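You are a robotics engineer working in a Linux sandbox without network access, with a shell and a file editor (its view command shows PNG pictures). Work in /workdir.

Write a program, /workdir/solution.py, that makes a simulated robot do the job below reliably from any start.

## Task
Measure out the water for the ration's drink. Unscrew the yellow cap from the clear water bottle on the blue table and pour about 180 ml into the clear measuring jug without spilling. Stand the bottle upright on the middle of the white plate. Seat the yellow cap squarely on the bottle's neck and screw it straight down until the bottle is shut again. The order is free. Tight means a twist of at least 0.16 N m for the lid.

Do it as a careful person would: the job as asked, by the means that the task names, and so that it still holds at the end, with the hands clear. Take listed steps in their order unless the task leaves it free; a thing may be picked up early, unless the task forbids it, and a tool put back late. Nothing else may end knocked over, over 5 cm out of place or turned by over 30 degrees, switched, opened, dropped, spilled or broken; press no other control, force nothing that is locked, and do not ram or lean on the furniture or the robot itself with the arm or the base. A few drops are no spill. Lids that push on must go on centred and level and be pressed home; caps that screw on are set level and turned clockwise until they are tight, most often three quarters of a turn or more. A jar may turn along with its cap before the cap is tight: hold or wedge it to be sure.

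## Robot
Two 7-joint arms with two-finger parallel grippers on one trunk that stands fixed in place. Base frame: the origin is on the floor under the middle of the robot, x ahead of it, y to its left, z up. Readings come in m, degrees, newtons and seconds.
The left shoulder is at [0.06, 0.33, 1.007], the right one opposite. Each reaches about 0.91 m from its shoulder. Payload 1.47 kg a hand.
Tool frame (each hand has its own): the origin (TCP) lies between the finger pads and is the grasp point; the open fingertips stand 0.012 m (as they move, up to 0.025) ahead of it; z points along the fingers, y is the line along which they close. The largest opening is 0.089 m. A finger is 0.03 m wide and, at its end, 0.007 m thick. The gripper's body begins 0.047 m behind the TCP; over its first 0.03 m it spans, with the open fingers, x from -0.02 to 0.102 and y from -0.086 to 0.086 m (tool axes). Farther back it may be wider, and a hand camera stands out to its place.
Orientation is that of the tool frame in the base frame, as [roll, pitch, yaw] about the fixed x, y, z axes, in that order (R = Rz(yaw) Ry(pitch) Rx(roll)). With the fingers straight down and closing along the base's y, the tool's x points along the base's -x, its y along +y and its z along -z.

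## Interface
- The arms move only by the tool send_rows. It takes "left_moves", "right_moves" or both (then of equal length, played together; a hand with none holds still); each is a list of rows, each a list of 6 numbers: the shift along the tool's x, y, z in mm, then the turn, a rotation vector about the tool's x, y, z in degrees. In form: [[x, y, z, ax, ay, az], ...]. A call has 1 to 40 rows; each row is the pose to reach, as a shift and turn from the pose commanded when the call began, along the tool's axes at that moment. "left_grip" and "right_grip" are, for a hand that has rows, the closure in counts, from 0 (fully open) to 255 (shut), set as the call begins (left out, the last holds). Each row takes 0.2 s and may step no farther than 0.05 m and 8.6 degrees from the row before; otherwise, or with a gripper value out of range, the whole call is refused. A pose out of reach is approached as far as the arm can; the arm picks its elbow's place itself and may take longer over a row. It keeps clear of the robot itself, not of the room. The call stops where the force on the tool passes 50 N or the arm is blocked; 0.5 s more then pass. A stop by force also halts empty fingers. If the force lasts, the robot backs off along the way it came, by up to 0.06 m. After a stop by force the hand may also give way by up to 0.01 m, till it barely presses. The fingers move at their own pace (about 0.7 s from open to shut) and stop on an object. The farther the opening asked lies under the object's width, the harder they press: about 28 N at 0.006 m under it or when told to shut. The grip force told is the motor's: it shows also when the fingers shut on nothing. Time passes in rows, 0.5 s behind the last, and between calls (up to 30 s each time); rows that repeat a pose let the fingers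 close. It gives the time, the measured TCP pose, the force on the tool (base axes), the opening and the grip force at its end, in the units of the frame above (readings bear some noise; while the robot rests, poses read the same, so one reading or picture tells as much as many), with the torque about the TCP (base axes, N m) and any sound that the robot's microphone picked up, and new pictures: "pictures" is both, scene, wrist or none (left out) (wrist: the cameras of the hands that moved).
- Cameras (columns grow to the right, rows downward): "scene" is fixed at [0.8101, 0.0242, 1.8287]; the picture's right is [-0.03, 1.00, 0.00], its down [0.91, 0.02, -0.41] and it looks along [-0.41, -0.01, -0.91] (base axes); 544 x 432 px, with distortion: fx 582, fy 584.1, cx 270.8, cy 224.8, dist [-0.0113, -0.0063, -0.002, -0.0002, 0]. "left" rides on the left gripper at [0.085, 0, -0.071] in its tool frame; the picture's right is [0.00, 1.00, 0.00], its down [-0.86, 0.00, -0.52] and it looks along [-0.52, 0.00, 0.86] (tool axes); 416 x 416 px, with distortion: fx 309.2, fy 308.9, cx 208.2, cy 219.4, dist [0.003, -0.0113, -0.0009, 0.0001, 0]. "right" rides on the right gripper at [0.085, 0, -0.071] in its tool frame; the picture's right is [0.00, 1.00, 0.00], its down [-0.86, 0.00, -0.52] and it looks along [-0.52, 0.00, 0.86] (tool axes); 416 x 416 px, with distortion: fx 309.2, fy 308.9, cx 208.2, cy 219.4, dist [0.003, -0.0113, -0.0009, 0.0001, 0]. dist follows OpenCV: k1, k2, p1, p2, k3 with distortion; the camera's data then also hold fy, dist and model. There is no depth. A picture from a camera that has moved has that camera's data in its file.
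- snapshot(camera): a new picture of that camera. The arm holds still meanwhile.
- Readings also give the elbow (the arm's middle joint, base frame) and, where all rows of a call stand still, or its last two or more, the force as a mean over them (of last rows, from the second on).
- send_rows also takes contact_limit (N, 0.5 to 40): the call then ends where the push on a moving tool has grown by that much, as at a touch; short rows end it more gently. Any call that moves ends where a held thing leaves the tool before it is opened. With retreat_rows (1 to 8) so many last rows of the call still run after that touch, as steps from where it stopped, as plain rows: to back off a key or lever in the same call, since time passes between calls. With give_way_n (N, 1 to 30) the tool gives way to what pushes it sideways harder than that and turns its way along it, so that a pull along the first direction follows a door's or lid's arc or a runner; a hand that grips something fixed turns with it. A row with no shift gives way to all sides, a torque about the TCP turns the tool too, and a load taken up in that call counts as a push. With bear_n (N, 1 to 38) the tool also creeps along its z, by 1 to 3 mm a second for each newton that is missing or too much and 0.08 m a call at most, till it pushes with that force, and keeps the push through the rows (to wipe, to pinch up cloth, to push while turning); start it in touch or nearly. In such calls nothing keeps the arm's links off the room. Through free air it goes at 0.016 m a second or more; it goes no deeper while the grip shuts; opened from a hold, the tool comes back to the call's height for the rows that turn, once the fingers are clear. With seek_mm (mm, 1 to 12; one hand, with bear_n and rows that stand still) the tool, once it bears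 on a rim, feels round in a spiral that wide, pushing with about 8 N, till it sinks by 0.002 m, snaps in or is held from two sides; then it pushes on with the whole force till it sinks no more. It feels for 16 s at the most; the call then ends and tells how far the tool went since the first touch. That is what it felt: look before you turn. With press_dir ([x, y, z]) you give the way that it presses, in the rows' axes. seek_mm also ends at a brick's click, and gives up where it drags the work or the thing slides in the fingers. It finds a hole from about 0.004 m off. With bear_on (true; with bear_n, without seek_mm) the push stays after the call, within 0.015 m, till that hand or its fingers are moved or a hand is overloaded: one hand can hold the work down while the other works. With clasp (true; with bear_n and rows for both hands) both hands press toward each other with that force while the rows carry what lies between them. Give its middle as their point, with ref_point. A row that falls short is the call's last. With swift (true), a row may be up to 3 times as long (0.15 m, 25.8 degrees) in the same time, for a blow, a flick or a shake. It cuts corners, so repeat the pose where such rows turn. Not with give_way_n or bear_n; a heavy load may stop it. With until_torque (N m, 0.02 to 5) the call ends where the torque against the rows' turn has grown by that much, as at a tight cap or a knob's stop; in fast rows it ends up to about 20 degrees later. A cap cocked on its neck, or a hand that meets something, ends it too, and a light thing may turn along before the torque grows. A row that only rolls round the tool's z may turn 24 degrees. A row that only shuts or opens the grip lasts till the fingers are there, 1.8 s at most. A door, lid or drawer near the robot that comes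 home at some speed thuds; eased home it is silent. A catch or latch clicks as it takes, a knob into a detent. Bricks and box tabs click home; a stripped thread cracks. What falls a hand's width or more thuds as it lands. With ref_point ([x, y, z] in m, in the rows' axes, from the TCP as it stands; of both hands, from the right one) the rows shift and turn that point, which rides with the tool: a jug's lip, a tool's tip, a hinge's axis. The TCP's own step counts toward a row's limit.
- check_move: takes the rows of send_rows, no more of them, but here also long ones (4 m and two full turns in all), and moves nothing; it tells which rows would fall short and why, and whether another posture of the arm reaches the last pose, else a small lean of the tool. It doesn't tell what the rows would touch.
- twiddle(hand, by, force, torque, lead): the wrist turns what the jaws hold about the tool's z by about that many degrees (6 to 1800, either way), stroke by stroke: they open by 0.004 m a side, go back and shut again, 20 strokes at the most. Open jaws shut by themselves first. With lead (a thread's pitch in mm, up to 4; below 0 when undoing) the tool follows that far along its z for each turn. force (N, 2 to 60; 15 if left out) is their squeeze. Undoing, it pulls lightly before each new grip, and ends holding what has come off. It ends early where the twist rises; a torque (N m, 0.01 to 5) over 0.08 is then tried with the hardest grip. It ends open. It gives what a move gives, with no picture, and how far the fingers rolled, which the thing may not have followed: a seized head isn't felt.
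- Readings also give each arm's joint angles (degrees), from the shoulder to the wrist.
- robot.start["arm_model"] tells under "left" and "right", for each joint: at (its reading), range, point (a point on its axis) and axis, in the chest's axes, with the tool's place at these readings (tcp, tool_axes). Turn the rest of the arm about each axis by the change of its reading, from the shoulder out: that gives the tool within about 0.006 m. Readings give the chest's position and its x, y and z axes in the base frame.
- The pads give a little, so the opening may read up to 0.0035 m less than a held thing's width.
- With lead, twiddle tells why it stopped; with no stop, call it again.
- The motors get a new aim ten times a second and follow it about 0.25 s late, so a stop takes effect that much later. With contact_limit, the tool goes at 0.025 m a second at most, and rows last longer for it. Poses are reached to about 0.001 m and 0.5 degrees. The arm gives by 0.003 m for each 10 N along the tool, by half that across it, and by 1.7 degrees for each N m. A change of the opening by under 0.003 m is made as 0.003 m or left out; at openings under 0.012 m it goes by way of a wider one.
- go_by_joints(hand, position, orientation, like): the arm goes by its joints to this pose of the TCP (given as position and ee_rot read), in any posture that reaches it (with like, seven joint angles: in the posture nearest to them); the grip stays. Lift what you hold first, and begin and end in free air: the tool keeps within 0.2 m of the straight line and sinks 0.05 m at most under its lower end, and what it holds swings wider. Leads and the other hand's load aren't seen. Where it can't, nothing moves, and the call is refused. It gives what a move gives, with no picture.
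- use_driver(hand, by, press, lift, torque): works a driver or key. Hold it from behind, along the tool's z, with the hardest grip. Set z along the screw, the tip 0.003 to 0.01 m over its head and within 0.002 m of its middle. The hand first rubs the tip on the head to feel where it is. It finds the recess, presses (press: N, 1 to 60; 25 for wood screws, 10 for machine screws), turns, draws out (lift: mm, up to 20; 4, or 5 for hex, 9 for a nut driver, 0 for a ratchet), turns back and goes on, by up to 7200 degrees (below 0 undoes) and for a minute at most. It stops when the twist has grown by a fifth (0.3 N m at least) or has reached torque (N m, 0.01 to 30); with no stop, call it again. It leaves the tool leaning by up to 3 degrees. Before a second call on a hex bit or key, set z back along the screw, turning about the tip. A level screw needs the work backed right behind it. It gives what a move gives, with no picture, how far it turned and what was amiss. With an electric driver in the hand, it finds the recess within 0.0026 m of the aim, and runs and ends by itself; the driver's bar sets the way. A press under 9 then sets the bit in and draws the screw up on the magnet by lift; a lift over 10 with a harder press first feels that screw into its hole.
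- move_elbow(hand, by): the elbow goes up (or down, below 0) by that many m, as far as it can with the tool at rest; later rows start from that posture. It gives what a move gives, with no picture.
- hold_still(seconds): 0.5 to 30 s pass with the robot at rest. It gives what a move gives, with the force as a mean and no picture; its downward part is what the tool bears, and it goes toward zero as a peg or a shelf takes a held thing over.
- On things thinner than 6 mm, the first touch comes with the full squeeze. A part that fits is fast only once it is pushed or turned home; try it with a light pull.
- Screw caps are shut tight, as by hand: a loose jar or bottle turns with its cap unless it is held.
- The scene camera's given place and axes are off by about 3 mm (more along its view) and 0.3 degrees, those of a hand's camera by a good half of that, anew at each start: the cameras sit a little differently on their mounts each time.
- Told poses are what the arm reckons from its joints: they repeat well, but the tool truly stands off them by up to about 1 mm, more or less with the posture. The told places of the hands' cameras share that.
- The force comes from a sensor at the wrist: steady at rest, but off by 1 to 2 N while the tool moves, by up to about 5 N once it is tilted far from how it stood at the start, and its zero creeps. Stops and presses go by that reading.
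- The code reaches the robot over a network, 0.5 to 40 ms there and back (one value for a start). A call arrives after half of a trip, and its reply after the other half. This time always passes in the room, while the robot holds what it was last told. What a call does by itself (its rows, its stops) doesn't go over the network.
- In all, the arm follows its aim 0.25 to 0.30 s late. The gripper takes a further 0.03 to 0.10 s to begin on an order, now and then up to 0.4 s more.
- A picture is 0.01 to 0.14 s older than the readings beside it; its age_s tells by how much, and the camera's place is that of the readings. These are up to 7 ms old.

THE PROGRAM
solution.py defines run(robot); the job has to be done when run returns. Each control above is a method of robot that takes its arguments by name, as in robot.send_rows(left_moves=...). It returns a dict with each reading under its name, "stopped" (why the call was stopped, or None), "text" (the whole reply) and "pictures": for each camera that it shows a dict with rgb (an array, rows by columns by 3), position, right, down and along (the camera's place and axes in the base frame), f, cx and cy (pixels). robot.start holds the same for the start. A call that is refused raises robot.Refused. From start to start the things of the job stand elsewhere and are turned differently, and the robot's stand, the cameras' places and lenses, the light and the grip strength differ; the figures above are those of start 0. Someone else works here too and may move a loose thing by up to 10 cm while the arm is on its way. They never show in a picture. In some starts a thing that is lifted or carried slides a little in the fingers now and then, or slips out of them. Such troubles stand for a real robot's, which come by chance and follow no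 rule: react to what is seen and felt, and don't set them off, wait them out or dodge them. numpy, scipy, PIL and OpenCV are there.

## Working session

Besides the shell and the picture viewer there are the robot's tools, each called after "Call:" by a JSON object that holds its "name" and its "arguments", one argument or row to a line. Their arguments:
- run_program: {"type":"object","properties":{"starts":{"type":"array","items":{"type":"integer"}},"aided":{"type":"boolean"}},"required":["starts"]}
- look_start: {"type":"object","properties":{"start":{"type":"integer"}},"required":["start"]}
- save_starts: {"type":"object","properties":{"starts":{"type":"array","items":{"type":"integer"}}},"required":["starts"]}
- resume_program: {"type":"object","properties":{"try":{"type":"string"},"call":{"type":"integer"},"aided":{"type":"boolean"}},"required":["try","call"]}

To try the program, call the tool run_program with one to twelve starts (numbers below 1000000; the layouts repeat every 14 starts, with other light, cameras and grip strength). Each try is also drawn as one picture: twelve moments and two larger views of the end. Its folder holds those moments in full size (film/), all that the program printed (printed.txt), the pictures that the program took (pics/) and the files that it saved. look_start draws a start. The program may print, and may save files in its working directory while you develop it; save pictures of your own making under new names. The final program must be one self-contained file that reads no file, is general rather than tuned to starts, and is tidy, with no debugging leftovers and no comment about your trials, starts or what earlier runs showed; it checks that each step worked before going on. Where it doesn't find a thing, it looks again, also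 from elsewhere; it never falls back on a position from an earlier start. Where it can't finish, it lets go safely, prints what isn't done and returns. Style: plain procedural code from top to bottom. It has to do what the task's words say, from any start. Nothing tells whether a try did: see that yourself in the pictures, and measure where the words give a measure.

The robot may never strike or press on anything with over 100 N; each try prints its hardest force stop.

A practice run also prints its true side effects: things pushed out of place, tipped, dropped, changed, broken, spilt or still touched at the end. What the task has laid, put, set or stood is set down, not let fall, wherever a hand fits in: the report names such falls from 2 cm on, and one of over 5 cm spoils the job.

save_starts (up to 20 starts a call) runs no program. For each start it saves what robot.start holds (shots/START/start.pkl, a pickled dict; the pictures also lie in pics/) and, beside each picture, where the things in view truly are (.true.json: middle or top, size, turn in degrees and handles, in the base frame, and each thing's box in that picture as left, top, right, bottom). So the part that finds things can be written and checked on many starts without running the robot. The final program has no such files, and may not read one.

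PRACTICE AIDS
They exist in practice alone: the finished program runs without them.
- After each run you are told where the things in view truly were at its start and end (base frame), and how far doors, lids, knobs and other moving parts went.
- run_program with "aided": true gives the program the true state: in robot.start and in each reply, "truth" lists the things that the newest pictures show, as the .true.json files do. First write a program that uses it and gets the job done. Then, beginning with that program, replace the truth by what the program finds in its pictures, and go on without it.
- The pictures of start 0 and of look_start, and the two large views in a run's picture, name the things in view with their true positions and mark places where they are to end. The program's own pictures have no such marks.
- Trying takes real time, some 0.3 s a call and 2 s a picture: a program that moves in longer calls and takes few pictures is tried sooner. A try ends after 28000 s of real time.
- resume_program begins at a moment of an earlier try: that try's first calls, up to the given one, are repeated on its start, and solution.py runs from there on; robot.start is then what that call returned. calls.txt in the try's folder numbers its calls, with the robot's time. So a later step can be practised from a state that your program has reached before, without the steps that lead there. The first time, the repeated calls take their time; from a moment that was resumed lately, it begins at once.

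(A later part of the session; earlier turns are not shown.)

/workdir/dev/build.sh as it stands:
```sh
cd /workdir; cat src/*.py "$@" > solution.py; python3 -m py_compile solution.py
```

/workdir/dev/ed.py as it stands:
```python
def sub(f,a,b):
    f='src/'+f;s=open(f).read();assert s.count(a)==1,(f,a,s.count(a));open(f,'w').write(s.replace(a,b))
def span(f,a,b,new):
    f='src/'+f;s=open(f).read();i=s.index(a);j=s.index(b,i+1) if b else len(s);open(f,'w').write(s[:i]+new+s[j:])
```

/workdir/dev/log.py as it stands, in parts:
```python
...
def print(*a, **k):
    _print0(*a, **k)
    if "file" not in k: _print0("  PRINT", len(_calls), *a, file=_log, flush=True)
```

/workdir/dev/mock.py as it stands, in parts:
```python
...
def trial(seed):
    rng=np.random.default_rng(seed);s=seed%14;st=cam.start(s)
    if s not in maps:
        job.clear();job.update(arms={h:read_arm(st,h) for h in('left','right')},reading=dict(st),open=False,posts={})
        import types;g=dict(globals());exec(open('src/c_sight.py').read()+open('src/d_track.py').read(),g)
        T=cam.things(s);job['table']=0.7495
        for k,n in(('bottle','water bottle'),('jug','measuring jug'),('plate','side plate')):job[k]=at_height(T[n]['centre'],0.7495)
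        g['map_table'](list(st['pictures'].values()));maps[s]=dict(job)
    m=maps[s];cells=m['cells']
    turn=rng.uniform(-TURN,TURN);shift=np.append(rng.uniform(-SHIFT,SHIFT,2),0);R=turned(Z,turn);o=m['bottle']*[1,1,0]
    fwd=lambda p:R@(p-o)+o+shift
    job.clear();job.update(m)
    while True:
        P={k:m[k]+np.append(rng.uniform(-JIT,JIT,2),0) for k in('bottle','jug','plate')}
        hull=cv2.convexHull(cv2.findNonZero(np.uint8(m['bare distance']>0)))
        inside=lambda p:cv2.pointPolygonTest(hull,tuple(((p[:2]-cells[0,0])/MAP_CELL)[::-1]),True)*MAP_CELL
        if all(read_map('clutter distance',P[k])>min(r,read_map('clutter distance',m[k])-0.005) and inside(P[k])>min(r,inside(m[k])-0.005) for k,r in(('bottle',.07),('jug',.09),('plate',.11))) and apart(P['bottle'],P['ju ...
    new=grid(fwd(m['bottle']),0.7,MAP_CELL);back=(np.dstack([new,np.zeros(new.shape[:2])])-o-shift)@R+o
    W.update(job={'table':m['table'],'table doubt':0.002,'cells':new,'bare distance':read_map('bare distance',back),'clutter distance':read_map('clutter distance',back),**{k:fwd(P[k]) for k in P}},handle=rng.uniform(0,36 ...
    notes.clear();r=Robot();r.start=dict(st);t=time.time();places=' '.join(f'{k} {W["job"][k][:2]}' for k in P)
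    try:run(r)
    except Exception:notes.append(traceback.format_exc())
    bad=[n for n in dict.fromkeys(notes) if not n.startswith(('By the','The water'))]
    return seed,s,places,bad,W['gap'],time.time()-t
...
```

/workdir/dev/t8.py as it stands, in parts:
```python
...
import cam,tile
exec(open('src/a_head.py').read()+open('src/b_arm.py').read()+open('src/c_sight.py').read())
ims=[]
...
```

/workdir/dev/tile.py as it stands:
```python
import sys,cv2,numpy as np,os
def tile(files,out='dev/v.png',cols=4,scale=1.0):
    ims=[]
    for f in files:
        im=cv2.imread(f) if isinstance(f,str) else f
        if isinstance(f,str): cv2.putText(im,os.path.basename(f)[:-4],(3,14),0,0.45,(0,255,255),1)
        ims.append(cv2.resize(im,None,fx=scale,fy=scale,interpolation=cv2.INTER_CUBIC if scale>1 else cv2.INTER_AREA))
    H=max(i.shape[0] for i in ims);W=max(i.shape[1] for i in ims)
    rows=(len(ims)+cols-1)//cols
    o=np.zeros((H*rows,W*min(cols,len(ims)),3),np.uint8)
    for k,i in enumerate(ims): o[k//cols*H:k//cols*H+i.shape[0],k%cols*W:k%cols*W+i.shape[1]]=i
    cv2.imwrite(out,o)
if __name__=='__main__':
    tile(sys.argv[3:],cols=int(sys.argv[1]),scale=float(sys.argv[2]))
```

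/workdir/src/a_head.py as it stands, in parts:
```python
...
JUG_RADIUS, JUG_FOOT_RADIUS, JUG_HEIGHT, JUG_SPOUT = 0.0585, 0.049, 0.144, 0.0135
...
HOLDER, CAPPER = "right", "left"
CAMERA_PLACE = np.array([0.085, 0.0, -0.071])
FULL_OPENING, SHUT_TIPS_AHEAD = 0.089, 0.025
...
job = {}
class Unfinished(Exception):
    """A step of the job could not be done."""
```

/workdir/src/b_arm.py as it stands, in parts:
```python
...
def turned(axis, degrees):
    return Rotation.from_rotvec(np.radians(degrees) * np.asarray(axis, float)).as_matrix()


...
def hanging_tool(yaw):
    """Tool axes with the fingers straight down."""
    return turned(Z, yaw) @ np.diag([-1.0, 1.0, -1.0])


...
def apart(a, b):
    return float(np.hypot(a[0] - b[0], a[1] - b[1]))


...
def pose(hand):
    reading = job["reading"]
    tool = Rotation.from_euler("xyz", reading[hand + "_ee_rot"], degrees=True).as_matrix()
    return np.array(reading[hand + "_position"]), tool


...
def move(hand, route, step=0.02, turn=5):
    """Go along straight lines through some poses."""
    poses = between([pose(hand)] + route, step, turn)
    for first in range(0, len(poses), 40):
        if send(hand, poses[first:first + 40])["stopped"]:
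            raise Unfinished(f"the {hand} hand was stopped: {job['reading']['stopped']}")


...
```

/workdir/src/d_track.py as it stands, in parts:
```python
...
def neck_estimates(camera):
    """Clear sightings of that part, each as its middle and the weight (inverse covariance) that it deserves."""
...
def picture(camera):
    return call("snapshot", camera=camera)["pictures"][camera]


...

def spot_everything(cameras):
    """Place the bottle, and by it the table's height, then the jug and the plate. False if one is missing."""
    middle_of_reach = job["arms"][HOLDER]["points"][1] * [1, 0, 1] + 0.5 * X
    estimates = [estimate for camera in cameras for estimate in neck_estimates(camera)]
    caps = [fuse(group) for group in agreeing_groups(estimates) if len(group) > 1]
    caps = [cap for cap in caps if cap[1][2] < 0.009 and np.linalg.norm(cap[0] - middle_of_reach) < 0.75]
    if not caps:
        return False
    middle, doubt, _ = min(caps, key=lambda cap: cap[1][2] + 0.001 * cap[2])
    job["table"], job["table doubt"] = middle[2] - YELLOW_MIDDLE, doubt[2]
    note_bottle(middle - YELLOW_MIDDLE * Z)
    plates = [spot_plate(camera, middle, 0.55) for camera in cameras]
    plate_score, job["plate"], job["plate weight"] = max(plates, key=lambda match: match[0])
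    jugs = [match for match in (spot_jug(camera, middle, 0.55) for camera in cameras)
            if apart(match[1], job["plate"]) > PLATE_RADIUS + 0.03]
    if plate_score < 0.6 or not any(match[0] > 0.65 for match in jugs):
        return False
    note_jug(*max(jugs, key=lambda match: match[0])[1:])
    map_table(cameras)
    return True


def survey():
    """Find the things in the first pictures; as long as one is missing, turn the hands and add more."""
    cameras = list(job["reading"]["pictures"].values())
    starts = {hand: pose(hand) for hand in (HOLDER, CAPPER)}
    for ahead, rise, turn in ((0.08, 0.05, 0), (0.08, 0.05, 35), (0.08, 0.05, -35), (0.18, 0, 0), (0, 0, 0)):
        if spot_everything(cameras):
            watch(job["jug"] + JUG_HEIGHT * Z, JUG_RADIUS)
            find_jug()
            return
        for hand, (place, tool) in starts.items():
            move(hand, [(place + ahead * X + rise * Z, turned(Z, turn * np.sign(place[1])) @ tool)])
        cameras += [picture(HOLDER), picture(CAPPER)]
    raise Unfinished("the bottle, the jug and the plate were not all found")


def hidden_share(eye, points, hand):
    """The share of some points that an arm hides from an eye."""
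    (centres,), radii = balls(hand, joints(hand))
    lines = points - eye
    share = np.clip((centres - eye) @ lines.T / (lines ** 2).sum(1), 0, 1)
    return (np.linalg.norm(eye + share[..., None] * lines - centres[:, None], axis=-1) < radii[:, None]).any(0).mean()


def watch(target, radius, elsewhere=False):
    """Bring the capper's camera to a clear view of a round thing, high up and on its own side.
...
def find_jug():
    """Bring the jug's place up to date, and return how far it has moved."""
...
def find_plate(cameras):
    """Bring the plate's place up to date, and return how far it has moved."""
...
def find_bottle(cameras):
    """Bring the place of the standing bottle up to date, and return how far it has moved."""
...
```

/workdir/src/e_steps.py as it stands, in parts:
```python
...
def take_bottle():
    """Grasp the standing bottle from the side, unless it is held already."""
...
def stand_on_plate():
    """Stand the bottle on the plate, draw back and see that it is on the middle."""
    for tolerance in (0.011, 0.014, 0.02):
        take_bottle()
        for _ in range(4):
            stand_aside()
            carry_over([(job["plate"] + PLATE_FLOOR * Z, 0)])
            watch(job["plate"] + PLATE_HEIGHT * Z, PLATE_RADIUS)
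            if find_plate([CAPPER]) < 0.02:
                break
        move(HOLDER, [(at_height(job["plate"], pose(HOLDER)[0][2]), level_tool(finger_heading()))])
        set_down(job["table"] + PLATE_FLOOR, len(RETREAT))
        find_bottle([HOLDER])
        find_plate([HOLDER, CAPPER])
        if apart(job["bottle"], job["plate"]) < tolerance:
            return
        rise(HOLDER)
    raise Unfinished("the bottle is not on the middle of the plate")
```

Call:
{"name": "run_program", "arguments": {
  "starts": [207,211,216,217,222,228,237,253,261,248],
  "aided": true
}}

```text
start 207: the program ran to its end; ended at 332 s after 193 calls; force stops 0; side effects: none; picture: runs/036_start207/film.png
truly, at the start (base frame, m): water bottle middle [0.518, -0.005, 0.856], turned -7.0 degrees; measuring jug middle [0.391, 0.284, 0.822], turned -134.0 degrees; side plate middle [0.664, -0.213, 0.76], turned -18.0 degrees; lid middle [0.518, -0.005, 0.96], turned -7.0 degrees
truly, at the end (base frame, m): water bottle middle [0.663, -0.209, 0.863], turned -63.0 degrees; measuring jug middle [0.391, 0.284, 0.822], turned -134.0 degrees; side plate middle [0.664, -0.213, 0.76], turned -18.0 degrees; lid middle [0.663, -0.209, 0.966], turned 67.0 degrees
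truly, parts that move: dial turns from 0 (shut) to 355 (open) degrees: 0 at the start, 0 to 0 on the way, 0 at the end; kitchen scale tare button slides from 0 (shut) to 2 (open) mm: -0 at the start, -0 to -0 on the way, -0 at the end
By the bottle's weight, the jug holds 177 ml.
The water is measured out, and the shut bottle stands on the plate.
calls 193 time 331.6

start 211: the program ran to its end; ended at 72 s after 60 calls; force stops 0; side effects: none; picture: runs/036_start211/film.png
truly, at the start (base frame, m): water bottle middle [0.359, -0.219, 0.856], turned -111.0 degrees; measuring jug middle [0.509, -0.004, 0.822], turned 15.0 degrees; side plate middle [0.33, -0.627, 0.76], turned 132.0 degrees; lid middle [0.359, -0.219, 0.96], turned -111.0 degrees; dial middle [0.68, -0.1, 0.798], turned to 0.0 degrees (shut 0.0, open 355.0)
truly, at the end (base frame, m): water bottle middle [0.359, -0.219, 0.856], turned -111.0 degrees; measuring jug middle [0.509, -0.004, 0.822], turned 15.0 degrees; side plate middle [0.33, -0.627, 0.76], turned 132.0 degrees; lid middle [0.359, -0.219, 0.96], turned -111.0 degrees; dial middle [0.68, -0.1, 0.798], turned to 0.0 degrees (shut 0.0, open 355.0); kitchen timer middle [0.68, -0.1, 0.767], turned -90.0 degrees
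truly, parts that move: dial turns from 0 (shut) to 355 (open) degrees: 0 at the start, 0 to 0 on the way, 0 at the end; kitchen scale tare button slides from 0 (shut) to 2 (open) mm: -0 at the start, -0 to -0 on the way, -0 at the end
Trouble: the bottle, the jug and the plate were not all found.
Trouble: the bottle, the jug and the plate were not all found.
Trouble: the bottle, the jug and the plate were not all found.
Not done: finding the things, opening the bottle, pouring the water, screwing the cap on, standing the bottle on the plate.
calls 60 time 72.2

start 216: the program ran to its end; ended at 379 s after 235 calls; force stops 0; side effects: none; picture: runs/036_start216/film.png
truly, at the start (base frame, m): water bottle middle [0.402, -0.421, 0.856], turned 132.0 degrees; measuring jug middle [0.513, -0.041, 0.822], turned -38.0 degrees; side plate middle [0.319, -0.669, 0.76], turned 138.0 degrees; lid middle [0.402, -0.421, 0.96], turned 132.0 degrees
truly, at the end (base frame, m): water bottle middle [0.318, -0.669, 0.863], turned 112.0 degrees; measuring jug middle [0.513, -0.041, 0.822], turned -38.0 degrees; side plate middle [0.319, -0.669, 0.76], turned 138.0 degrees; lid middle [0.318, -0.669, 0.966], turned 25.0 degrees
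truly, parts that move: dial turns from 0 (shut) to 355 (open) degrees: 0 at the start, 0 to 0 on the way, 0 at the end; kitchen scale tare button slides from 0 (shut) to 2 (open) mm: -0 at the start, -0 to -0 on the way, -0 at the end
By the bottle's weight, the jug holds 180 ml.
The water is measured out, and the shut bottle stands on the plate.
calls 235 time 379.1

start 217: the program ran to its end; ended at 388 s after 227 calls; force stops 0; side effects: none; picture: runs/036_start217/film.png
truly, at the start (base frame, m): water bottle middle [0.619, 0.048, 0.856], turned -159.0 degrees; measuring jug middle [0.536, 0.292, 0.822], turned -137.0 degrees; side plate middle [0.763, -0.189, 0.76], turned 128.0 degrees; lid middle [0.619, 0.048, 0.96], turned -159.0 degrees
truly, at the end (base frame, m): water bottle middle [0.767, -0.19, 0.863], turned 176.0 degrees; measuring jug middle [0.536, 0.292, 0.822], turned -137.0 degrees; side plate middle [0.763, -0.189, 0.76], turned 128.0 degrees; lid middle [0.767, -0.19, 0.966], turned -21.0 degrees
truly, parts that move: dial turns from 0 (shut) to 355 (open) degrees: 0 at the start, 0 to 0 on the way, 0 at the end; kitchen scale tare button slides from 0 (shut) to 2 (open) mm: -0 at the start, -0 to -0 on the way, -0 at the end
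By the bottle's weight, the jug holds 179 ml.
The water is measured out, and the shut bottle stands on the plate.
calls 227 time 387.7

start 222: the program ran to its end; ended at 339 s after 199 calls; force stops 0; side effects: none; picture: runs/036_start222/film.png
truly, at the start (base frame, m): water bottle middle [0.559, 0.013, 0.856], turned 20.0 degrees; measuring jug middle [0.507, 0.247, 0.822], turned 36.0 degrees; side plate middle [0.722, -0.236, 0.76], turned 47.0 degrees; lid middle [0.559, 0.013, 0.96], turned 20.0 degrees
truly, at the end (base frame, m): water bottle middle [0.72, -0.24, 0.863], turned -37.0 degrees; measuring jug middle [0.507, 0.247, 0.822], turned 36.0 degrees; side plate middle [0.722, -0.236, 0.76], turned 47.0 degrees; lid middle [0.72, -0.24, 0.966], turned 129.0 degrees
truly, parts that move: dial turns from 0 (shut) to 355 (open) degrees: 0 at the start, 0 to 0 on the way, 0 at the end
By the bottle's weight, the jug holds 178 ml.
The water is measured out, and the shut bottle stands on the plate.
calls 199 time 338.5

start 228: the program ran to its end; ended at 347 s after 212 calls; force stops 0; side effects: none; picture: runs/036_start228/film.png
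truly, at the start (base frame, m): water bottle middle [0.59, 0.045, 0.856], turned -149.0 degrees; measuring jug middle [0.434, 0.315, 0.822], turned -11.0 degrees; side plate middle [0.735, -0.231, 0.76], turned -131.0 degrees; lid middle [0.59, 0.045, 0.96], turned -149.0 degrees; dial middle [0.587, 0.375, 0.798], turned to 0.0 degrees (shut 0.0, open 355.0)
truly, at the end (base frame, m): water bottle middle [0.736, -0.233, 0.863], turned 143.0 degrees; measuring jug middle [0.434, 0.315, 0.822], turned -11.0 degrees; side plate middle [0.735, -0.231, 0.76], turned -131.0 degrees; lid middle [0.736, -0.233, 0.966], turned 93.0 degrees
truly, parts that move: dial turns from 0 (shut) to 355 (open) degrees: 0 at the start, 0 to 0 on the way, 0 at the end; kitchen scale tare button slides from 0 (shut) to 2 (open) mm: -0 at the start, -0 to -0 on the way, -0 at the end
By the bottle's weight, the jug holds 181 ml.
The water is measured out, and the shut bottle stands on the plate.
calls 212 time 346.9

start 237: the program ran to its end; ended at 352 s after 204 calls; force stops 0; side effects: none; picture: runs/036_start237/film.png
truly, at the start (base frame, m): water bottle middle [0.517, -0.12, 0.856], turned -94.0 degrees; measuring jug middle [0.618, 0.09, 0.822], turned 42.0 degrees; side plate middle [0.66, -0.233, 0.76], turned -136.0 degrees; lid middle [0.517, -0.12, 0.96], turned -94.0 degrees
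truly, at the end (base frame, m): water bottle middle [0.659, -0.231, 0.863], turned -115.0 degrees; measuring jug middle [0.618, 0.09, 0.822], turned 42.0 degrees; side plate middle [0.66, -0.233, 0.76], turned -136.0 degrees; lid middle [0.659, -0.231, 0.966], turned 2.0 degrees
truly, parts that move: dial turns from 0 (shut) to 355 (open) degrees: 0 at the start, 0 to 0 on the way, 0 at the end; kitchen scale tare button slides from 0 (shut) to 2 (open) mm: -0 at the start, -0 to -0 on the way, -0 at the end
By the bottle's weight, the jug holds 170 ml.
The water is measured out, and the shut bottle stands on the plate.
calls 204 time 351.6

start 253: the program ran to its end; ended at 374 s after 237 calls; force stops 0; side effects: none; picture: runs/036_start253/film.png
truly, at the start (base frame, m): water bottle middle [0.359, -0.219, 0.856], turned -111.0 degrees; measuring jug middle [0.509, -0.004, 0.822], turned 15.0 degrees; side plate middle [0.33, -0.627, 0.76], turned 132.0 degrees; lid middle [0.359, -0.219, 0.96], turned -111.0 degrees
truly, at the end (base frame, m): water bottle middle [0.332, -0.623, 0.863], turned -151.0 degrees; measuring jug middle [0.509, -0.004, 0.822], turned 15.0 degrees; side plate middle [0.33, -0.627, 0.76], turned 132.0 degrees; lid middle [0.332, -0.623, 0.966], turned 105.0 degrees
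truly, parts that move: dial turns from 0 (shut) to 355 (open) degrees: 0 at the start, 0 to 0 on the way, 0 at the end; kitchen scale tare button slides from 0 (shut) to 2 (open) mm: -0 at the start, -0 to -0 on the way, -0 at the end
By the bottle's weight, the jug holds 176 ml.
The water is measured out, and the shut bottle stands on the plate.
calls 237 time 373.8

start 261: the program ran to its end; ended at 347 s after 200 calls; force stops 0; side effects: none; picture: runs/036_start261/film.png
truly, at the start (base frame, m): water bottle middle [0.54, 0.056, 0.856], turned -178.0 degrees; measuring jug middle [0.521, 0.264, 0.822], turned 81.0 degrees; side plate middle [0.641, -0.18, 0.76], turned 45.0 degrees; lid middle [0.54, 0.056, 0.96], turned -178.0 degrees
truly, at the end (base frame, m): water bottle middle [0.637, -0.18, 0.863], turned 157.0 degrees; measuring jug middle [0.521, 0.264, 0.822], turned 81.0 degrees; side plate middle [0.641, -0.18, 0.76], turned 45.0 degrees; lid middle [0.637, -0.18, 0.966], turned -42.0 degrees
truly, parts that move: dial turns from 0 (shut) to 355 (open) degrees: 0 at the start, 0 to 0 on the way, 0 at the end; kitchen scale tare button slides from 0 (shut) to 2 (open) mm: -0 at the start, -0 to -0 on the way, -0 at the end
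By the bottle's weight, the jug holds 178 ml.
The water is measured out, and the shut bottle stands on the plate.
calls 200 time 347.0

start 248: the program ran to its end; ended at 397 s after 250 calls; force stops 0; side effects: none; picture: runs/036_start248/film.png
truly, at the start (base frame, m): water bottle middle [0.571, 0.083, 0.856], turned -153.0 degrees; measuring jug middle [0.477, 0.4, 0.822], turned -41.0 degrees; side plate middle [0.774, -0.299, 0.76], turned -44.0 degrees; lid middle [0.571, 0.083, 0.96], turned -153.0 degrees
truly, at the end (base frame, m): water bottle middle [0.774, -0.297, 0.863], turned 160.0 degrees; measuring jug middle [0.477, 0.4, 0.822], turned -41.0 degrees; side plate middle [0.774, -0.299, 0.76], turned -44.0 degrees; lid middle [0.774, -0.297, 0.966], turned 106.0 degrees
truly, parts that move: dial turns from 0 (shut) to 355 (open) degrees: 0 at the start, 0 to 0 on the way, 0 at the end; kitchen scale tare button slides from 0 (shut) to 2 (open) mm: -0 at the start, -0 to -0 on the way, -0 at the end
By the bottle's weight, the jug holds 181 ml.
The water is measured out, and the shut bottle stands on the plate.
calls 250 time 397.1
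```

```bash
cd /workdir && python3 dev/tile.py 5 0.75 $(ls runs/036_start211/pics/*.png | head -13); cat runs/036_start211/log.txt | cut -c1-200 | head -20; for s in 216 217 248 253; do echo == $s; grep -A30 "^shut_bottle" runs/036_start$s/log.txt | cut -c1-170; done
```

```text
    ~ true water bottle at [ 359. -219.  856.    0.] call 3
    ~ true lid at [ 359. -219.  960.    0.] call 3
  PRINT 20 Trouble: the bottle, the jug and the plate were not all found.
recover 20-20 t 24.0 
  PRINT 40 Trouble: the bottle, the jug and the plate were not all found.
recover 40-40 t 48.2 
  PRINT 60 Trouble: the bottle, the jug and the plate were not all found.
recover 60-60 t 72.2 
  PRINT 60 Not done: finding the things, opening the bottle, pouring the water, screwing the cap on, standing the bottle on the plate.
  PRINT 60 calls 60 time 72.2
== 216
shut_bottle 188-214 t 338.9 
take_bottle 214-214 t 338.9 
carry 218-219 t 353.4  L [ 25 -17 -18  89  -6 107 -54] R [-152   97   80  118   -9   70  -96]
watch 219-227 t 363.1 
    ~ true water bottle inhand [19.  0. -0. -0.] call 228
    ~ true lid at [ 316. -669. 1030.    0.] call 228
find_plate 227 plate err [-1.   0.3 -0.5] 0.76
   call 231 send_rows right t 373.9 STOP stopped in row 5 (right hand): touch  [0.3181, -0.6686, 0.8436] [-0.1, 0.1, 0.9] [-0.05, 0.05, -0.06] 0.0588 None
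set_down 229-233 t 379.1 
    ~ true water bottle at [ 318. -669.  863.    0.] call 234
    ~ true lid at [ 318. -669.  966.    0.] call 234
find_bottle 233 bottle err [-2.5 -0.6 -0. ] 1.00
find_plate 234 plate err [ 1.7  1.7 -0.5] 0.73
stand_on_plate 214-235 t 379.1 
  PRINT 235 The water is measured out, and the shut bottle stands on the plate.
  PRINT 235 calls 235 time 379.1
== 217
shut_bottle 176-203 t 347.0 
take_bottle 203-203 t 347.0 
carry 207-208 t 358.4  L [  18  -17  -13   90   -4  107 -116] R [  29   45  -34  105  144   75 -141]
watch 208-220 t 373.8 
    ~ true water bottle inhand [10.  0. -3.  2.] call 221
    ~ true lid at [ 761. -194. 1019.    2.] call 221
find_plate 220 plate err [ 2.2 -1.9 -0.5] 0.83
   call 223 send_rows right t 382.4 STOP stopped in row 36 (right hand): touch  [0.766, -0.1908, 0.857] [0.3, 2.2, -0.3] [0.0, -0.12, -0.35] 0.0588 None
set_down 222-225 t 387.7 
    ~ true water bottle at [ 767. -190.  863.    0.] call 226
    ~ true lid at [ 767. -190.  966.    0.] call 226
find_bottle 225 bottle err [-1.2  0.4 -0. ] 1.00
find_plate 226 plate err [ 2.2  0.8 -0.5] 0.75
stand_on_plate 203-227 t 387.7 
  PRINT 227 The water is measured out, and the shut bottle stands on the plate.
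  PRINT 227 calls 227 time 387.7
== 248
shut_bottle 154-180 t 297.8 
take_bottle 180-180 t 297.8 
carry 184-185 t 311.6  L [ 22 -17 -16  90  -5 107 -55] R [  26   58  -50  100  146   91 -129]
watch 185-195 t 324.3 
    ~ true lid at [ 780. -317. 1027.    0.] call 196
find_plate 195 plate err [-10.9   6.3  -2. ] 0.82
carry 200-201 t 331.1  L [ 11 -17  -8  90  -2 106 122] R [  34   52  -49  110  152   83 -134]
watch 201-205 t 335.4 
    ~ true lid at [ 763. -292. 1028.    0.] call 206
find_plate 205 plate err [-11.9   6.3  -2. ] 0.73
   call 209 send_rows right t 346.2 STOP stopped in row 4 (right hand): touch  [0.7631, -0.2924, 0.8425] [-0.7, -0.1, -0.3] [0.03, -0.12, -0.01] 0.0589 None
set_down 207-211 t 351.8 
    ~ true water bottle at [ 764. -291.  863.    0.] call 212
    ~ true lid at [ 764. -291.  966.    0.] call 212
find_bottle 211 bottle err [-1.1  0.6 -1.5] 1.00
find_plate 212 plate err [ 0.7  2.8 -2. ] 0.71
find_bottle 218 bottle err [-1.5  1.8 -1.5] 1.00 1.00
find_jug 220 jug err [ 2.3 -7.  -2. ] 0.18 0.68
find_bottle 223 bottle err [-3.1 -0.5 -1.5] 0.98 1.00
find_jug 225 jug err [ 2.3 -7.  -2. ] 0.18 0.69
find_bottle 228 bottle err [ 0.1  1.7 -1.5] 1.00
find_bottle 230 bottle err [ 0.3  1.4 -1.5] 1.00
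close_in 218-233 t 369.7 True L [ 13 -71  -5 126  18  88 150] R [  20   59  -39  100  143   91 -138]
take_bottle 215-233 t 369.7 
carry 237-238 t 376.6  L [ 10 -17  -8  90  -2 106 122] R [  26   48  -41  106  148   79 -138]
watch 238-242 t 380.8 
    ~ true water bottle inhand [20. -1. -0.  0.] call 243
    ~ true lid at [ 774. -296. 1027.    0.] call 243
find_plate 242 plate err [ 0.1  2.8 -2. ] 0.75
   call 246 send_rows right t 391.6 STOP stopped in row 4 (right hand): touch  [0.7743, -0.2967, 0.8426] [-0.5, -0.4, -0.4] [0.03, -0.14, 0.01] 0.06 None
set_down 244-248 t 397.1 
== 253
shut_bottle 185-211 t 324.9 
take_bottle 211-211 t 324.9 
carry 215-217 t 343.0  L [  22  -17  -16   89   -5  107 -115] R [-147   96   79  121   -8   70  -96]
watch 217-229 t 357.5 
    ~ true water bottle inhand [19.  0.  0. -0.] call 230
    ~ true lid at [ 347. -628. 1028.    0.] call 230
find_plate 229 plate err [ 1.7  2.8 -0.6] 0.77
   call 233 send_rows right t 368.3 STOP stopped in row 5 (right hand): touch  [0.3317, -0.6236, 0.8436] [0.1, -0.5, -0.4] [-0.01, -0.1, 0.06] 0.0588 None
set_down 231-235 t 373.8 
    ~ true water bottle at [ 332. -623.  863.    0.] call 236
    ~ true lid at [ 332. -623.  966.    0.] call 236
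find_bottle 235 bottle err [-8.4 -7.8 -0.1] 1.00
find_plate 236 plate err [ 1.7  1.  -0.6] 0.74
stand_on_plate 211-237 t 373.8 
  PRINT 237 The water is measured out, and the shut bottle stands on the plate.
  PRINT 237 calls 237 time 373.8
```

View /workdir/dev/v.png

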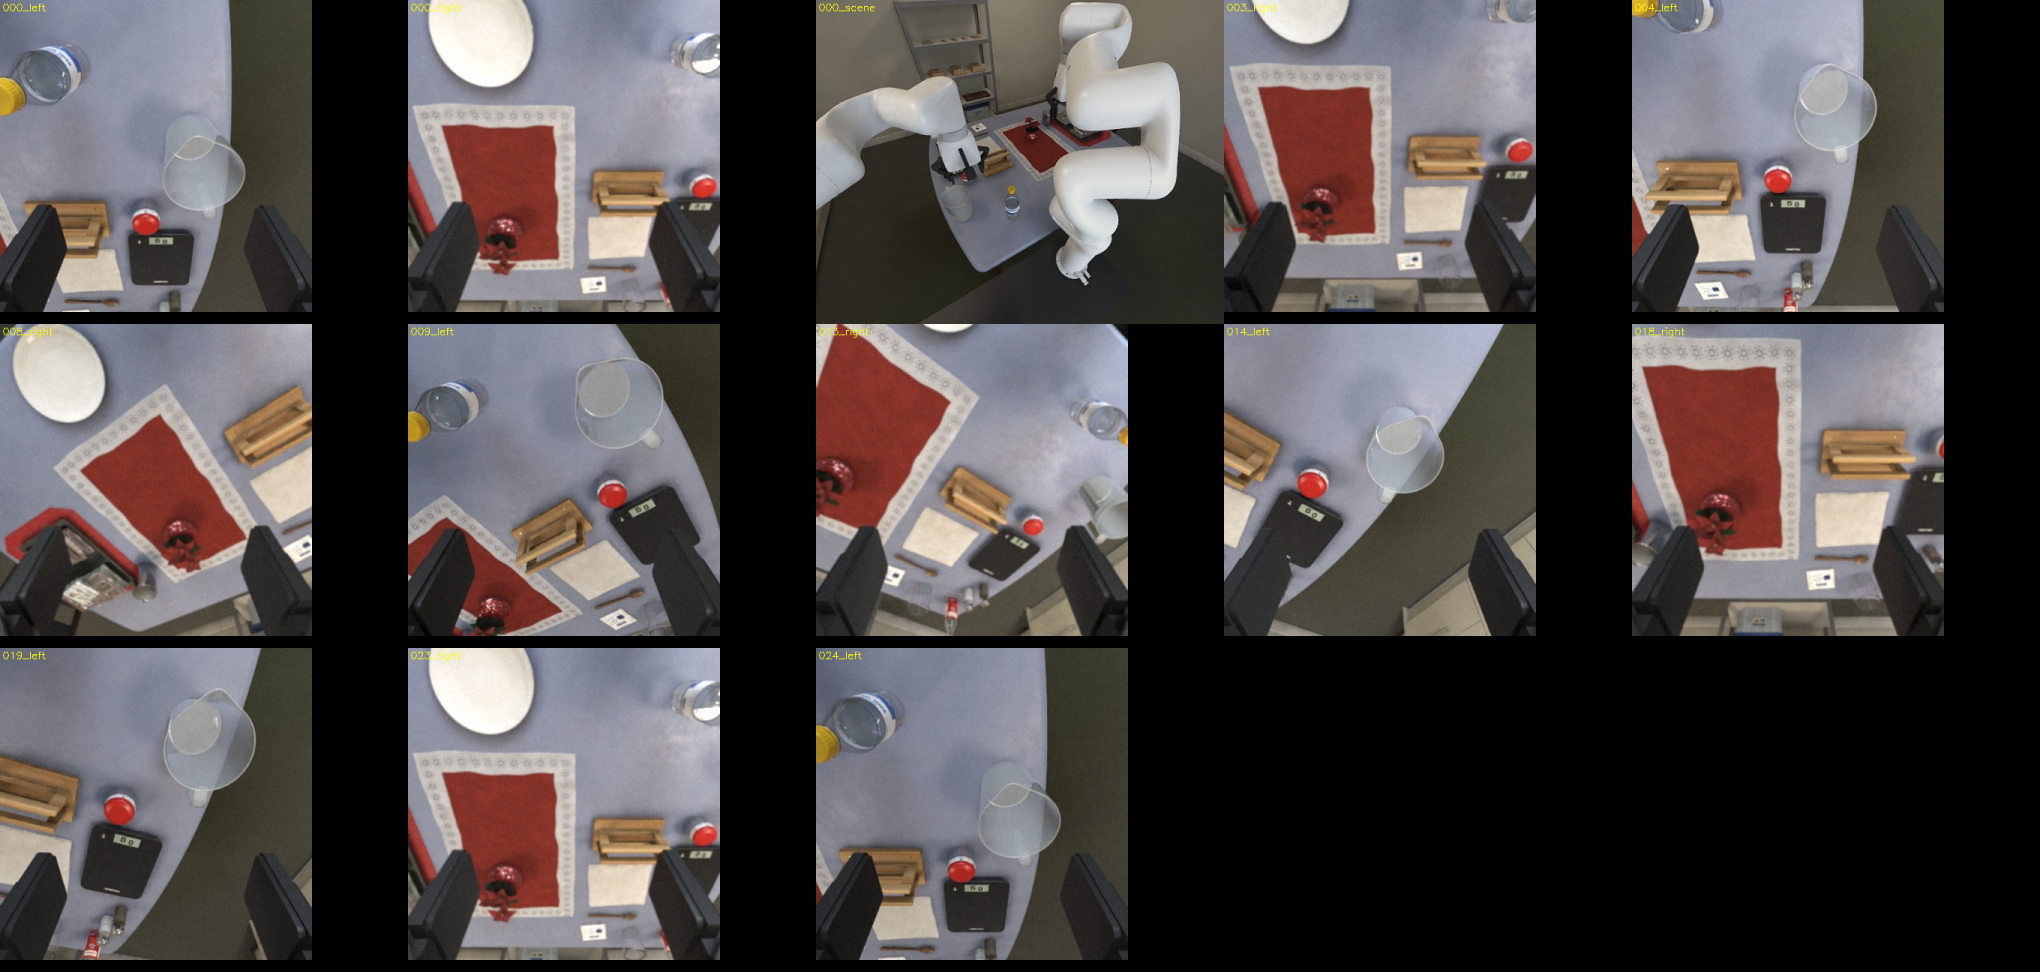

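```bash
cd /workdir && cat > /tmp/e.py <<'EOF'
exec(open('dev/ed.py').read())
span('d_track.py','def survey():','def hidden_share','''def survey():
    """Find the things; as long as one is missing, turn the hands' cameras to more places and add their pictures."""
    cameras = [picture(name) for name in ("scene", HOLDER, CAPPER)]
    places = {hand: pose(hand)[0] + 0.04 * Z for hand in (HOLDER, CAPPER)}
    targets = [middle for camera in cameras for middle, _ in neck_estimates(camera) if within_reach(middle)][:2]
    targets += [job["reading"]["chest position"] + ahead * X + left * Y - 0.2 * Z
                for ahead in (0.55, 0.3, 0.9) for left in (0.35, 0, -0.5)]
    while not spot_everything(cameras):
        if not targets:
            raise Unfinished("the bottle, the jug and the plate were not all found")
        target, tool = targets.pop(0), hanging_tool(0)
        for hand, place in places.items():
            sight = target - place - tool @ CAMERA_PLACE
            move(hand, [(place, turned(np.cross(tool @ CAMERA_AXIS, sight / np.linalg.norm(sight)), 45) @ tool)])
            cameras.append(picture(hand))
    watch(job["jug"] + JUG_HEIGHT * Z, JUG_RADIUS)
    find_jug()


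''')
sub('d_track.py','''    middle_of_reach = job["arms"][HOLDER]["points"][1] * [1, 0, 1] + 0.5 * X
''','')
sub('d_track.py','np.linalg.norm(cap[0] - middle_of_reach) < 0.75]','within_reach(cap[0])]')
sub('d_track.py','''def spot_everything(cameras):''','''def within_reach(place):
    return np.linalg.norm(place - job["reading"]["chest position"] - 0.55 * X) < 0.75


def spot_everything(cameras):''')
sub('a_head.py','CAMERA_PLACE = np.array([0.085, 0.0, -0.071])','CAMERA_PLACE, CAMERA_AXIS = np.array([0.085, 0.0, -0.071]), np.array([-0.52, 0.0, 0.86])')
EOF
python3 /tmp/e.py; cat runs/036_start217/log.txt | cut -c1-170 | sed -n '1,200p' | grep -v "^take_bottle\|^open_bottle\|^stand_for" ; python3 dev/t19.py '036_*' | grep runs;  python3 dev/tile.py 2 1.5 $(ls runs/036_start253/pics/*right.png | tail -1)  $(ls runs/036_start248/pics/*left.png | tail -1)
```

```text
    ~ true water bottle at [619.  48. 856.   0.] call 3
    ~ true lid at [619.  48. 960.   0.] call 3
watch 4-8 t 12.4 
find_jug 8 jug err [ 1.9  1.9 -0.7] 1.00 - 0.69 1.00 - 0.69 1.00 1.00 0.87 0.87 0.37 0.88 0.58 0.84 0.46 0.68 0.35 0.74 0.84
survey 0 bottle err [ 2.2  0.1 -0.7] jug err [ 1.9  1.9 -0.7] plate err [ 2.2 -0.9 -0.7]
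find_bottle 16 bottle err [-0.3 -0.7  0.2] 1.00 -
find_jug 18 jug err [3.4 0.4 0.2] 0.82
watch 23-25 t 27.3 
find_bottle 20 bottle err [ 0.7  1.3 -1.1] 1.00 - - 1.00
find_jug 26 jug err [ 0.4  0.4 -1.1] 0.32 0.84
find_bottle 29 bottle err [ 0.7  3.3 -2. ] 1.00
find_bottle 31 bottle err [ 0.8  2.6 -2.3] 0.96
close_in 16-34 t 34.7 True L [  40    0   10   86  -25   83 -115] R [  40   51  -25  105  133   87 -148]
    ~ true water bottle inhand [20. -0. -1.  0.] call 38
centre_over_neck 34 bottle err [ 0.1 -0.8 -2.3] 1.00 1.00
   call 43 send_rows left t 50.5 STOP stopped in row 12 (left hand): touch  [0.6189, 0.0481, 0.991] [0.3, -0.4, 0.6] [0.09, 0.05, 0.01] 0.0 None
feel_cap 40-45 t 52.8 0.966
   call 48 twiddle left t 84.9 STOP it has come off its thread and is still held  [0.6185, 0.0477, 0.9849] [0.1, -0.4, -0.5] [0.04, 0.03, 0.01] 0.0313 -291.0
weigh_bottle 50-80 t 121.0 310.2277
watch 80-84 t 126.0 
    ~ true water bottle inhand [21. -0. -5. -0.] call 85
    ~ true lid inhand [ 2. -0. 14. -1.] call 85
find_jug 84 jug err [ 4.9  1.9 -0.5] 0.77
carry 85-87 t 135.9  L [ 14 -12 -26  78   6 106 125] R [  72   31  -15   95  159   39 -155]
    ~ true water bottle inhand [-9. -0. -4.  0.] call 88
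find_jug 87 jug err [ 1.9  0.4 -0.5] 0.68
    ~ true water bottle inhand [-11.   0.  -7.   0.] call 90
find_jug 89 jug err [ 1.9  1.9 -0.5] 0.73
find_mouth 91 from jug [-45.  -8.  -7.] -
carry 92-93 t 154.3  L [ 14 -12 -26  78   6 106 125] R [  45   38  -26  114  141   76 -149]
   call 94 send_rows right t 159.5 STOP stopped in row 23 (right hand): touch  [0.6211, 0.0539, 0.869] [0.7, 1.7, -2.0] [0.13, -0.15, -0.16] 0.0585 None
set_down 93-96 t 163.4 
    ~ true water bottle at [620.  51. 856.   0.] call 97
find_bottle 96 bottle err [-1.2 -0.1 -0.5] 1.00
find_bottle 98 bottle err [-0.2  0.8 -0.5] 1.00
close_in 96-101 t 168.4 True L [ 14 -12 -26  78   6 106 125] R [  44   47  -25  111  144   81 -152]
watch 101-103 t 171.0 
    ~ true water bottle inhand [18.  1. -1. -0.] call 104
find_jug 103 jug err [ 3.4  1.9 -0.5] 0.77
carry 104-105 t 180.1  L [ 14 -12 -26  78   6 106 124] R [  74   31  -17   95  160   39 -155]
find_jug 105 jug err [ 3.4  1.9 -0.5] 0.70
find_jug 107 jug err [ 0.4  0.4 -0.5] 0.53 0.71
find_mouth 110 from jug [-11.  -2.   2.] -
bring_to_jug 80-110 t 185.0 
pour 110-137 t 216.7 310.9775
carry 137-138 t 224.9  L [ 14 -12 -26  78   6 106 124] R [  46   38  -27  114  140   76 -148]
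   call 139 send_rows right t 232.6 STOP stopped in row 36 (right hand): touch  [0.621, 0.0514, 0.8517] [0.7, 1.5, -2.9] [0.18, -0.2, -0.16] 0.0588 None
set_down 138-141 t 236.7 
    ~ true water bottle at [620.  52. 856.   0.] call 142
find_bottle 141 bottle err [-0.8 -0.3 -0.5] 1.00
find_bottle 143 bottle err [-0.4  0.7 -0.5] 1.00
close_in 141-146 t 241.5 True L [ 14 -12 -26  78   6 106 124] R [  44   47  -24  111  144   80 -152]
weigh_bottle 146-176 t 275.4 132.178
  PRINT 176 By the bottle's weight, the jug holds 179 ml.
measure_out 50-176 t 275.4 
    ~ true water bottle inhand [18. -0. -2. -0.] call 180
centre_over_neck 176 bottle err [ 0.8 -0.1 -0.5] 1.00 0.85
   call 184 send_rows left t 289.4 STOP stopped in row 16 (left hand): touch  [0.622, 0.053, 0.984] [0.1, -0.3, 0.7] [0.03, 0.02, 0.01] 0.0313 None
   call 185 send_rows left t 297.0 STOP stopped in row 3 (left hand): it sank and bears again, or is held from two sides; the commanded pose is now the measured one  [0.6
seat_cap 176-190 t 302.9 
   call 191 twiddle left t 329.2 STOP the twist at the wrist rose to the torque asked for  [0.6218, 0.0544, 0.9755] [0.2, -0.3, 0.0] [0.03, 0.02, 0.02] 0.0473 240.0
   call 196 send_rows left t 337.4 STOP stopped in row 13 (left hand): touch  [0.6222, 0.0534, 0.9908] [0.3, -0.4, 0.7] [0.08, 0.04, 0.02] 0.0 None
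feel_cap 193-198 t 340.1 0.9658
shut_bottle 176-203 t 347.0 
carry 207-208 t 358.4  L [  18  -17  -13   90   -4  107 -116] R [  29   45  -34  105  144   75 -141]
watch 208-220 t 373.8 
    ~ true water bottle inhand [10.  0. -3.  2.] call 221
    ~ true lid at [ 761. -194. 1019.    2.] call 221
find_plate 220 plate err [ 2.2 -1.9 -0.5] 0.83
   call 223 send_rows right t 382.4 STOP stopped in row 36 (right hand): touch  [0.766, -0.1908, 0.857] [0.3, 2.2, -0.3] [0.0, -0.12, -0.35] 0.0588 None
set_down 222-225 t 387.7 
    ~ true water bottle at [ 767. -190.  863.    0.] call 226
    ~ true lid at [ 767. -190.  966.    0.] call 226
find_bottle 225 bottle err [-1.2  0.4 -0. ] 1.00
find_plate 226 plate err [ 2.2  0.8 -0.5] 0.75
stand_on_plate 203-227 t 387.7 
  PRINT 227 The water is measured out, and the shut bottle stands on the plate.
  PRINT 227 calls 227 time 387.7
runs/036_start207 W0 258 lean -0.06 poured 180 weigh res [ 19.  -5.  -5.  -5. -14.   1.  -0.   1.  -2.   4.]
runs/036_start216 W0 273 lean -0.14 poured 176 weigh res [ 10.  14.   7. -25. -11.  -4.  -4.  -4.  18.   2.]
runs/036_start217 W0 289 lean -0.02 poured 179 weigh res [ 20.   3.   2.  -7. -23. -13.   4.  -4.   2.  11.]
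runs/036_start222 W0 250 lean 0.03 poured 178 weigh res [-14.  20.  22. -20. -17.   7.  -2.  -5.  -7.   3.]
runs/036_start228 W0 257 lean 0.19 poured 178 weigh res [ 14. -21.  -9.   2.   3.  -4.   3. -10.  -0.   4.]
runs/036_start237 W0 276 lean -0.19 poured 174 weigh res [ 18. -25.  -9.   9. -14.  -0.  13.   6.   2.  -6.]
runs/036_start248 W0 241 lean 0.02 poured 177 weigh res [-13.   3.   6.   8.   9.  -0.  -4.  -3.   2.  -2.]
runs/036_start253 W0 256 lean -0.08 poured 176 weigh res [  0.   2.  -2.  -3.   1.  -2. -11.  14.  -1.   2.]
runs/036_start261 W0 255 lean -0.08 poured 185 weigh res [-17.   7. -14.  38.  -8.   2.   0.   3.  -2.  -6.]
```

View /workdir/dev/v.png

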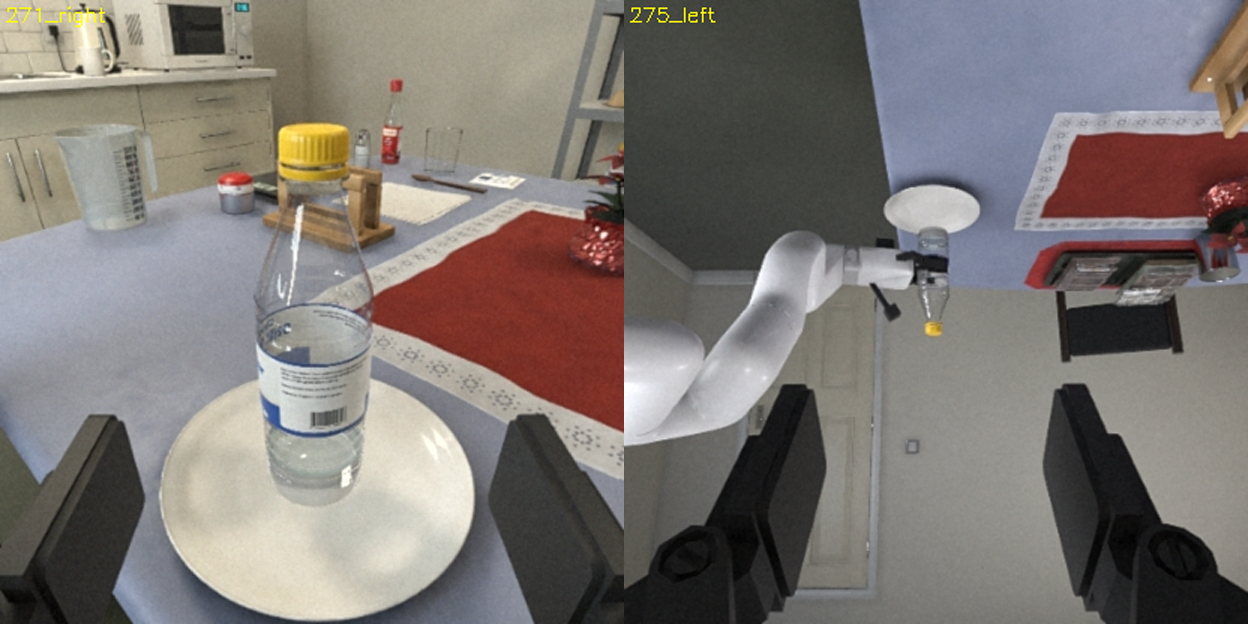

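```bash
cd /workdir && cat > /tmp/e.py <<'EOF'
exec(open('dev/ed.py').read())
sub('e_steps.py','''        find_bottle([HOLDER])
        find_plate([HOLDER, CAPPER])
        if apart(job["bottle"], job["plate"]) < tolerance:
''','''        stand = job["bottle"]
        find_plate([HOLDER, CAPPER])
        if find_bottle([HOLDER]) < 0.02 and apart(stand, job["plate"]) < tolerance:
''')
EOF
python3 /tmp/e.py; cat > dev/short.py <<'EOF'
def open_bottle():
    take_bottle(); print("calls", len(_calls)); raise KeyError("stop")
_p1 = picture
def picture(c):
    import sys
    return None if isinstance(sys.exc_info()[1], KeyError) else _p1(c)
EOF
sh dev/build.sh dev/log.py dev/short.py && echo built
```

```text
built
```

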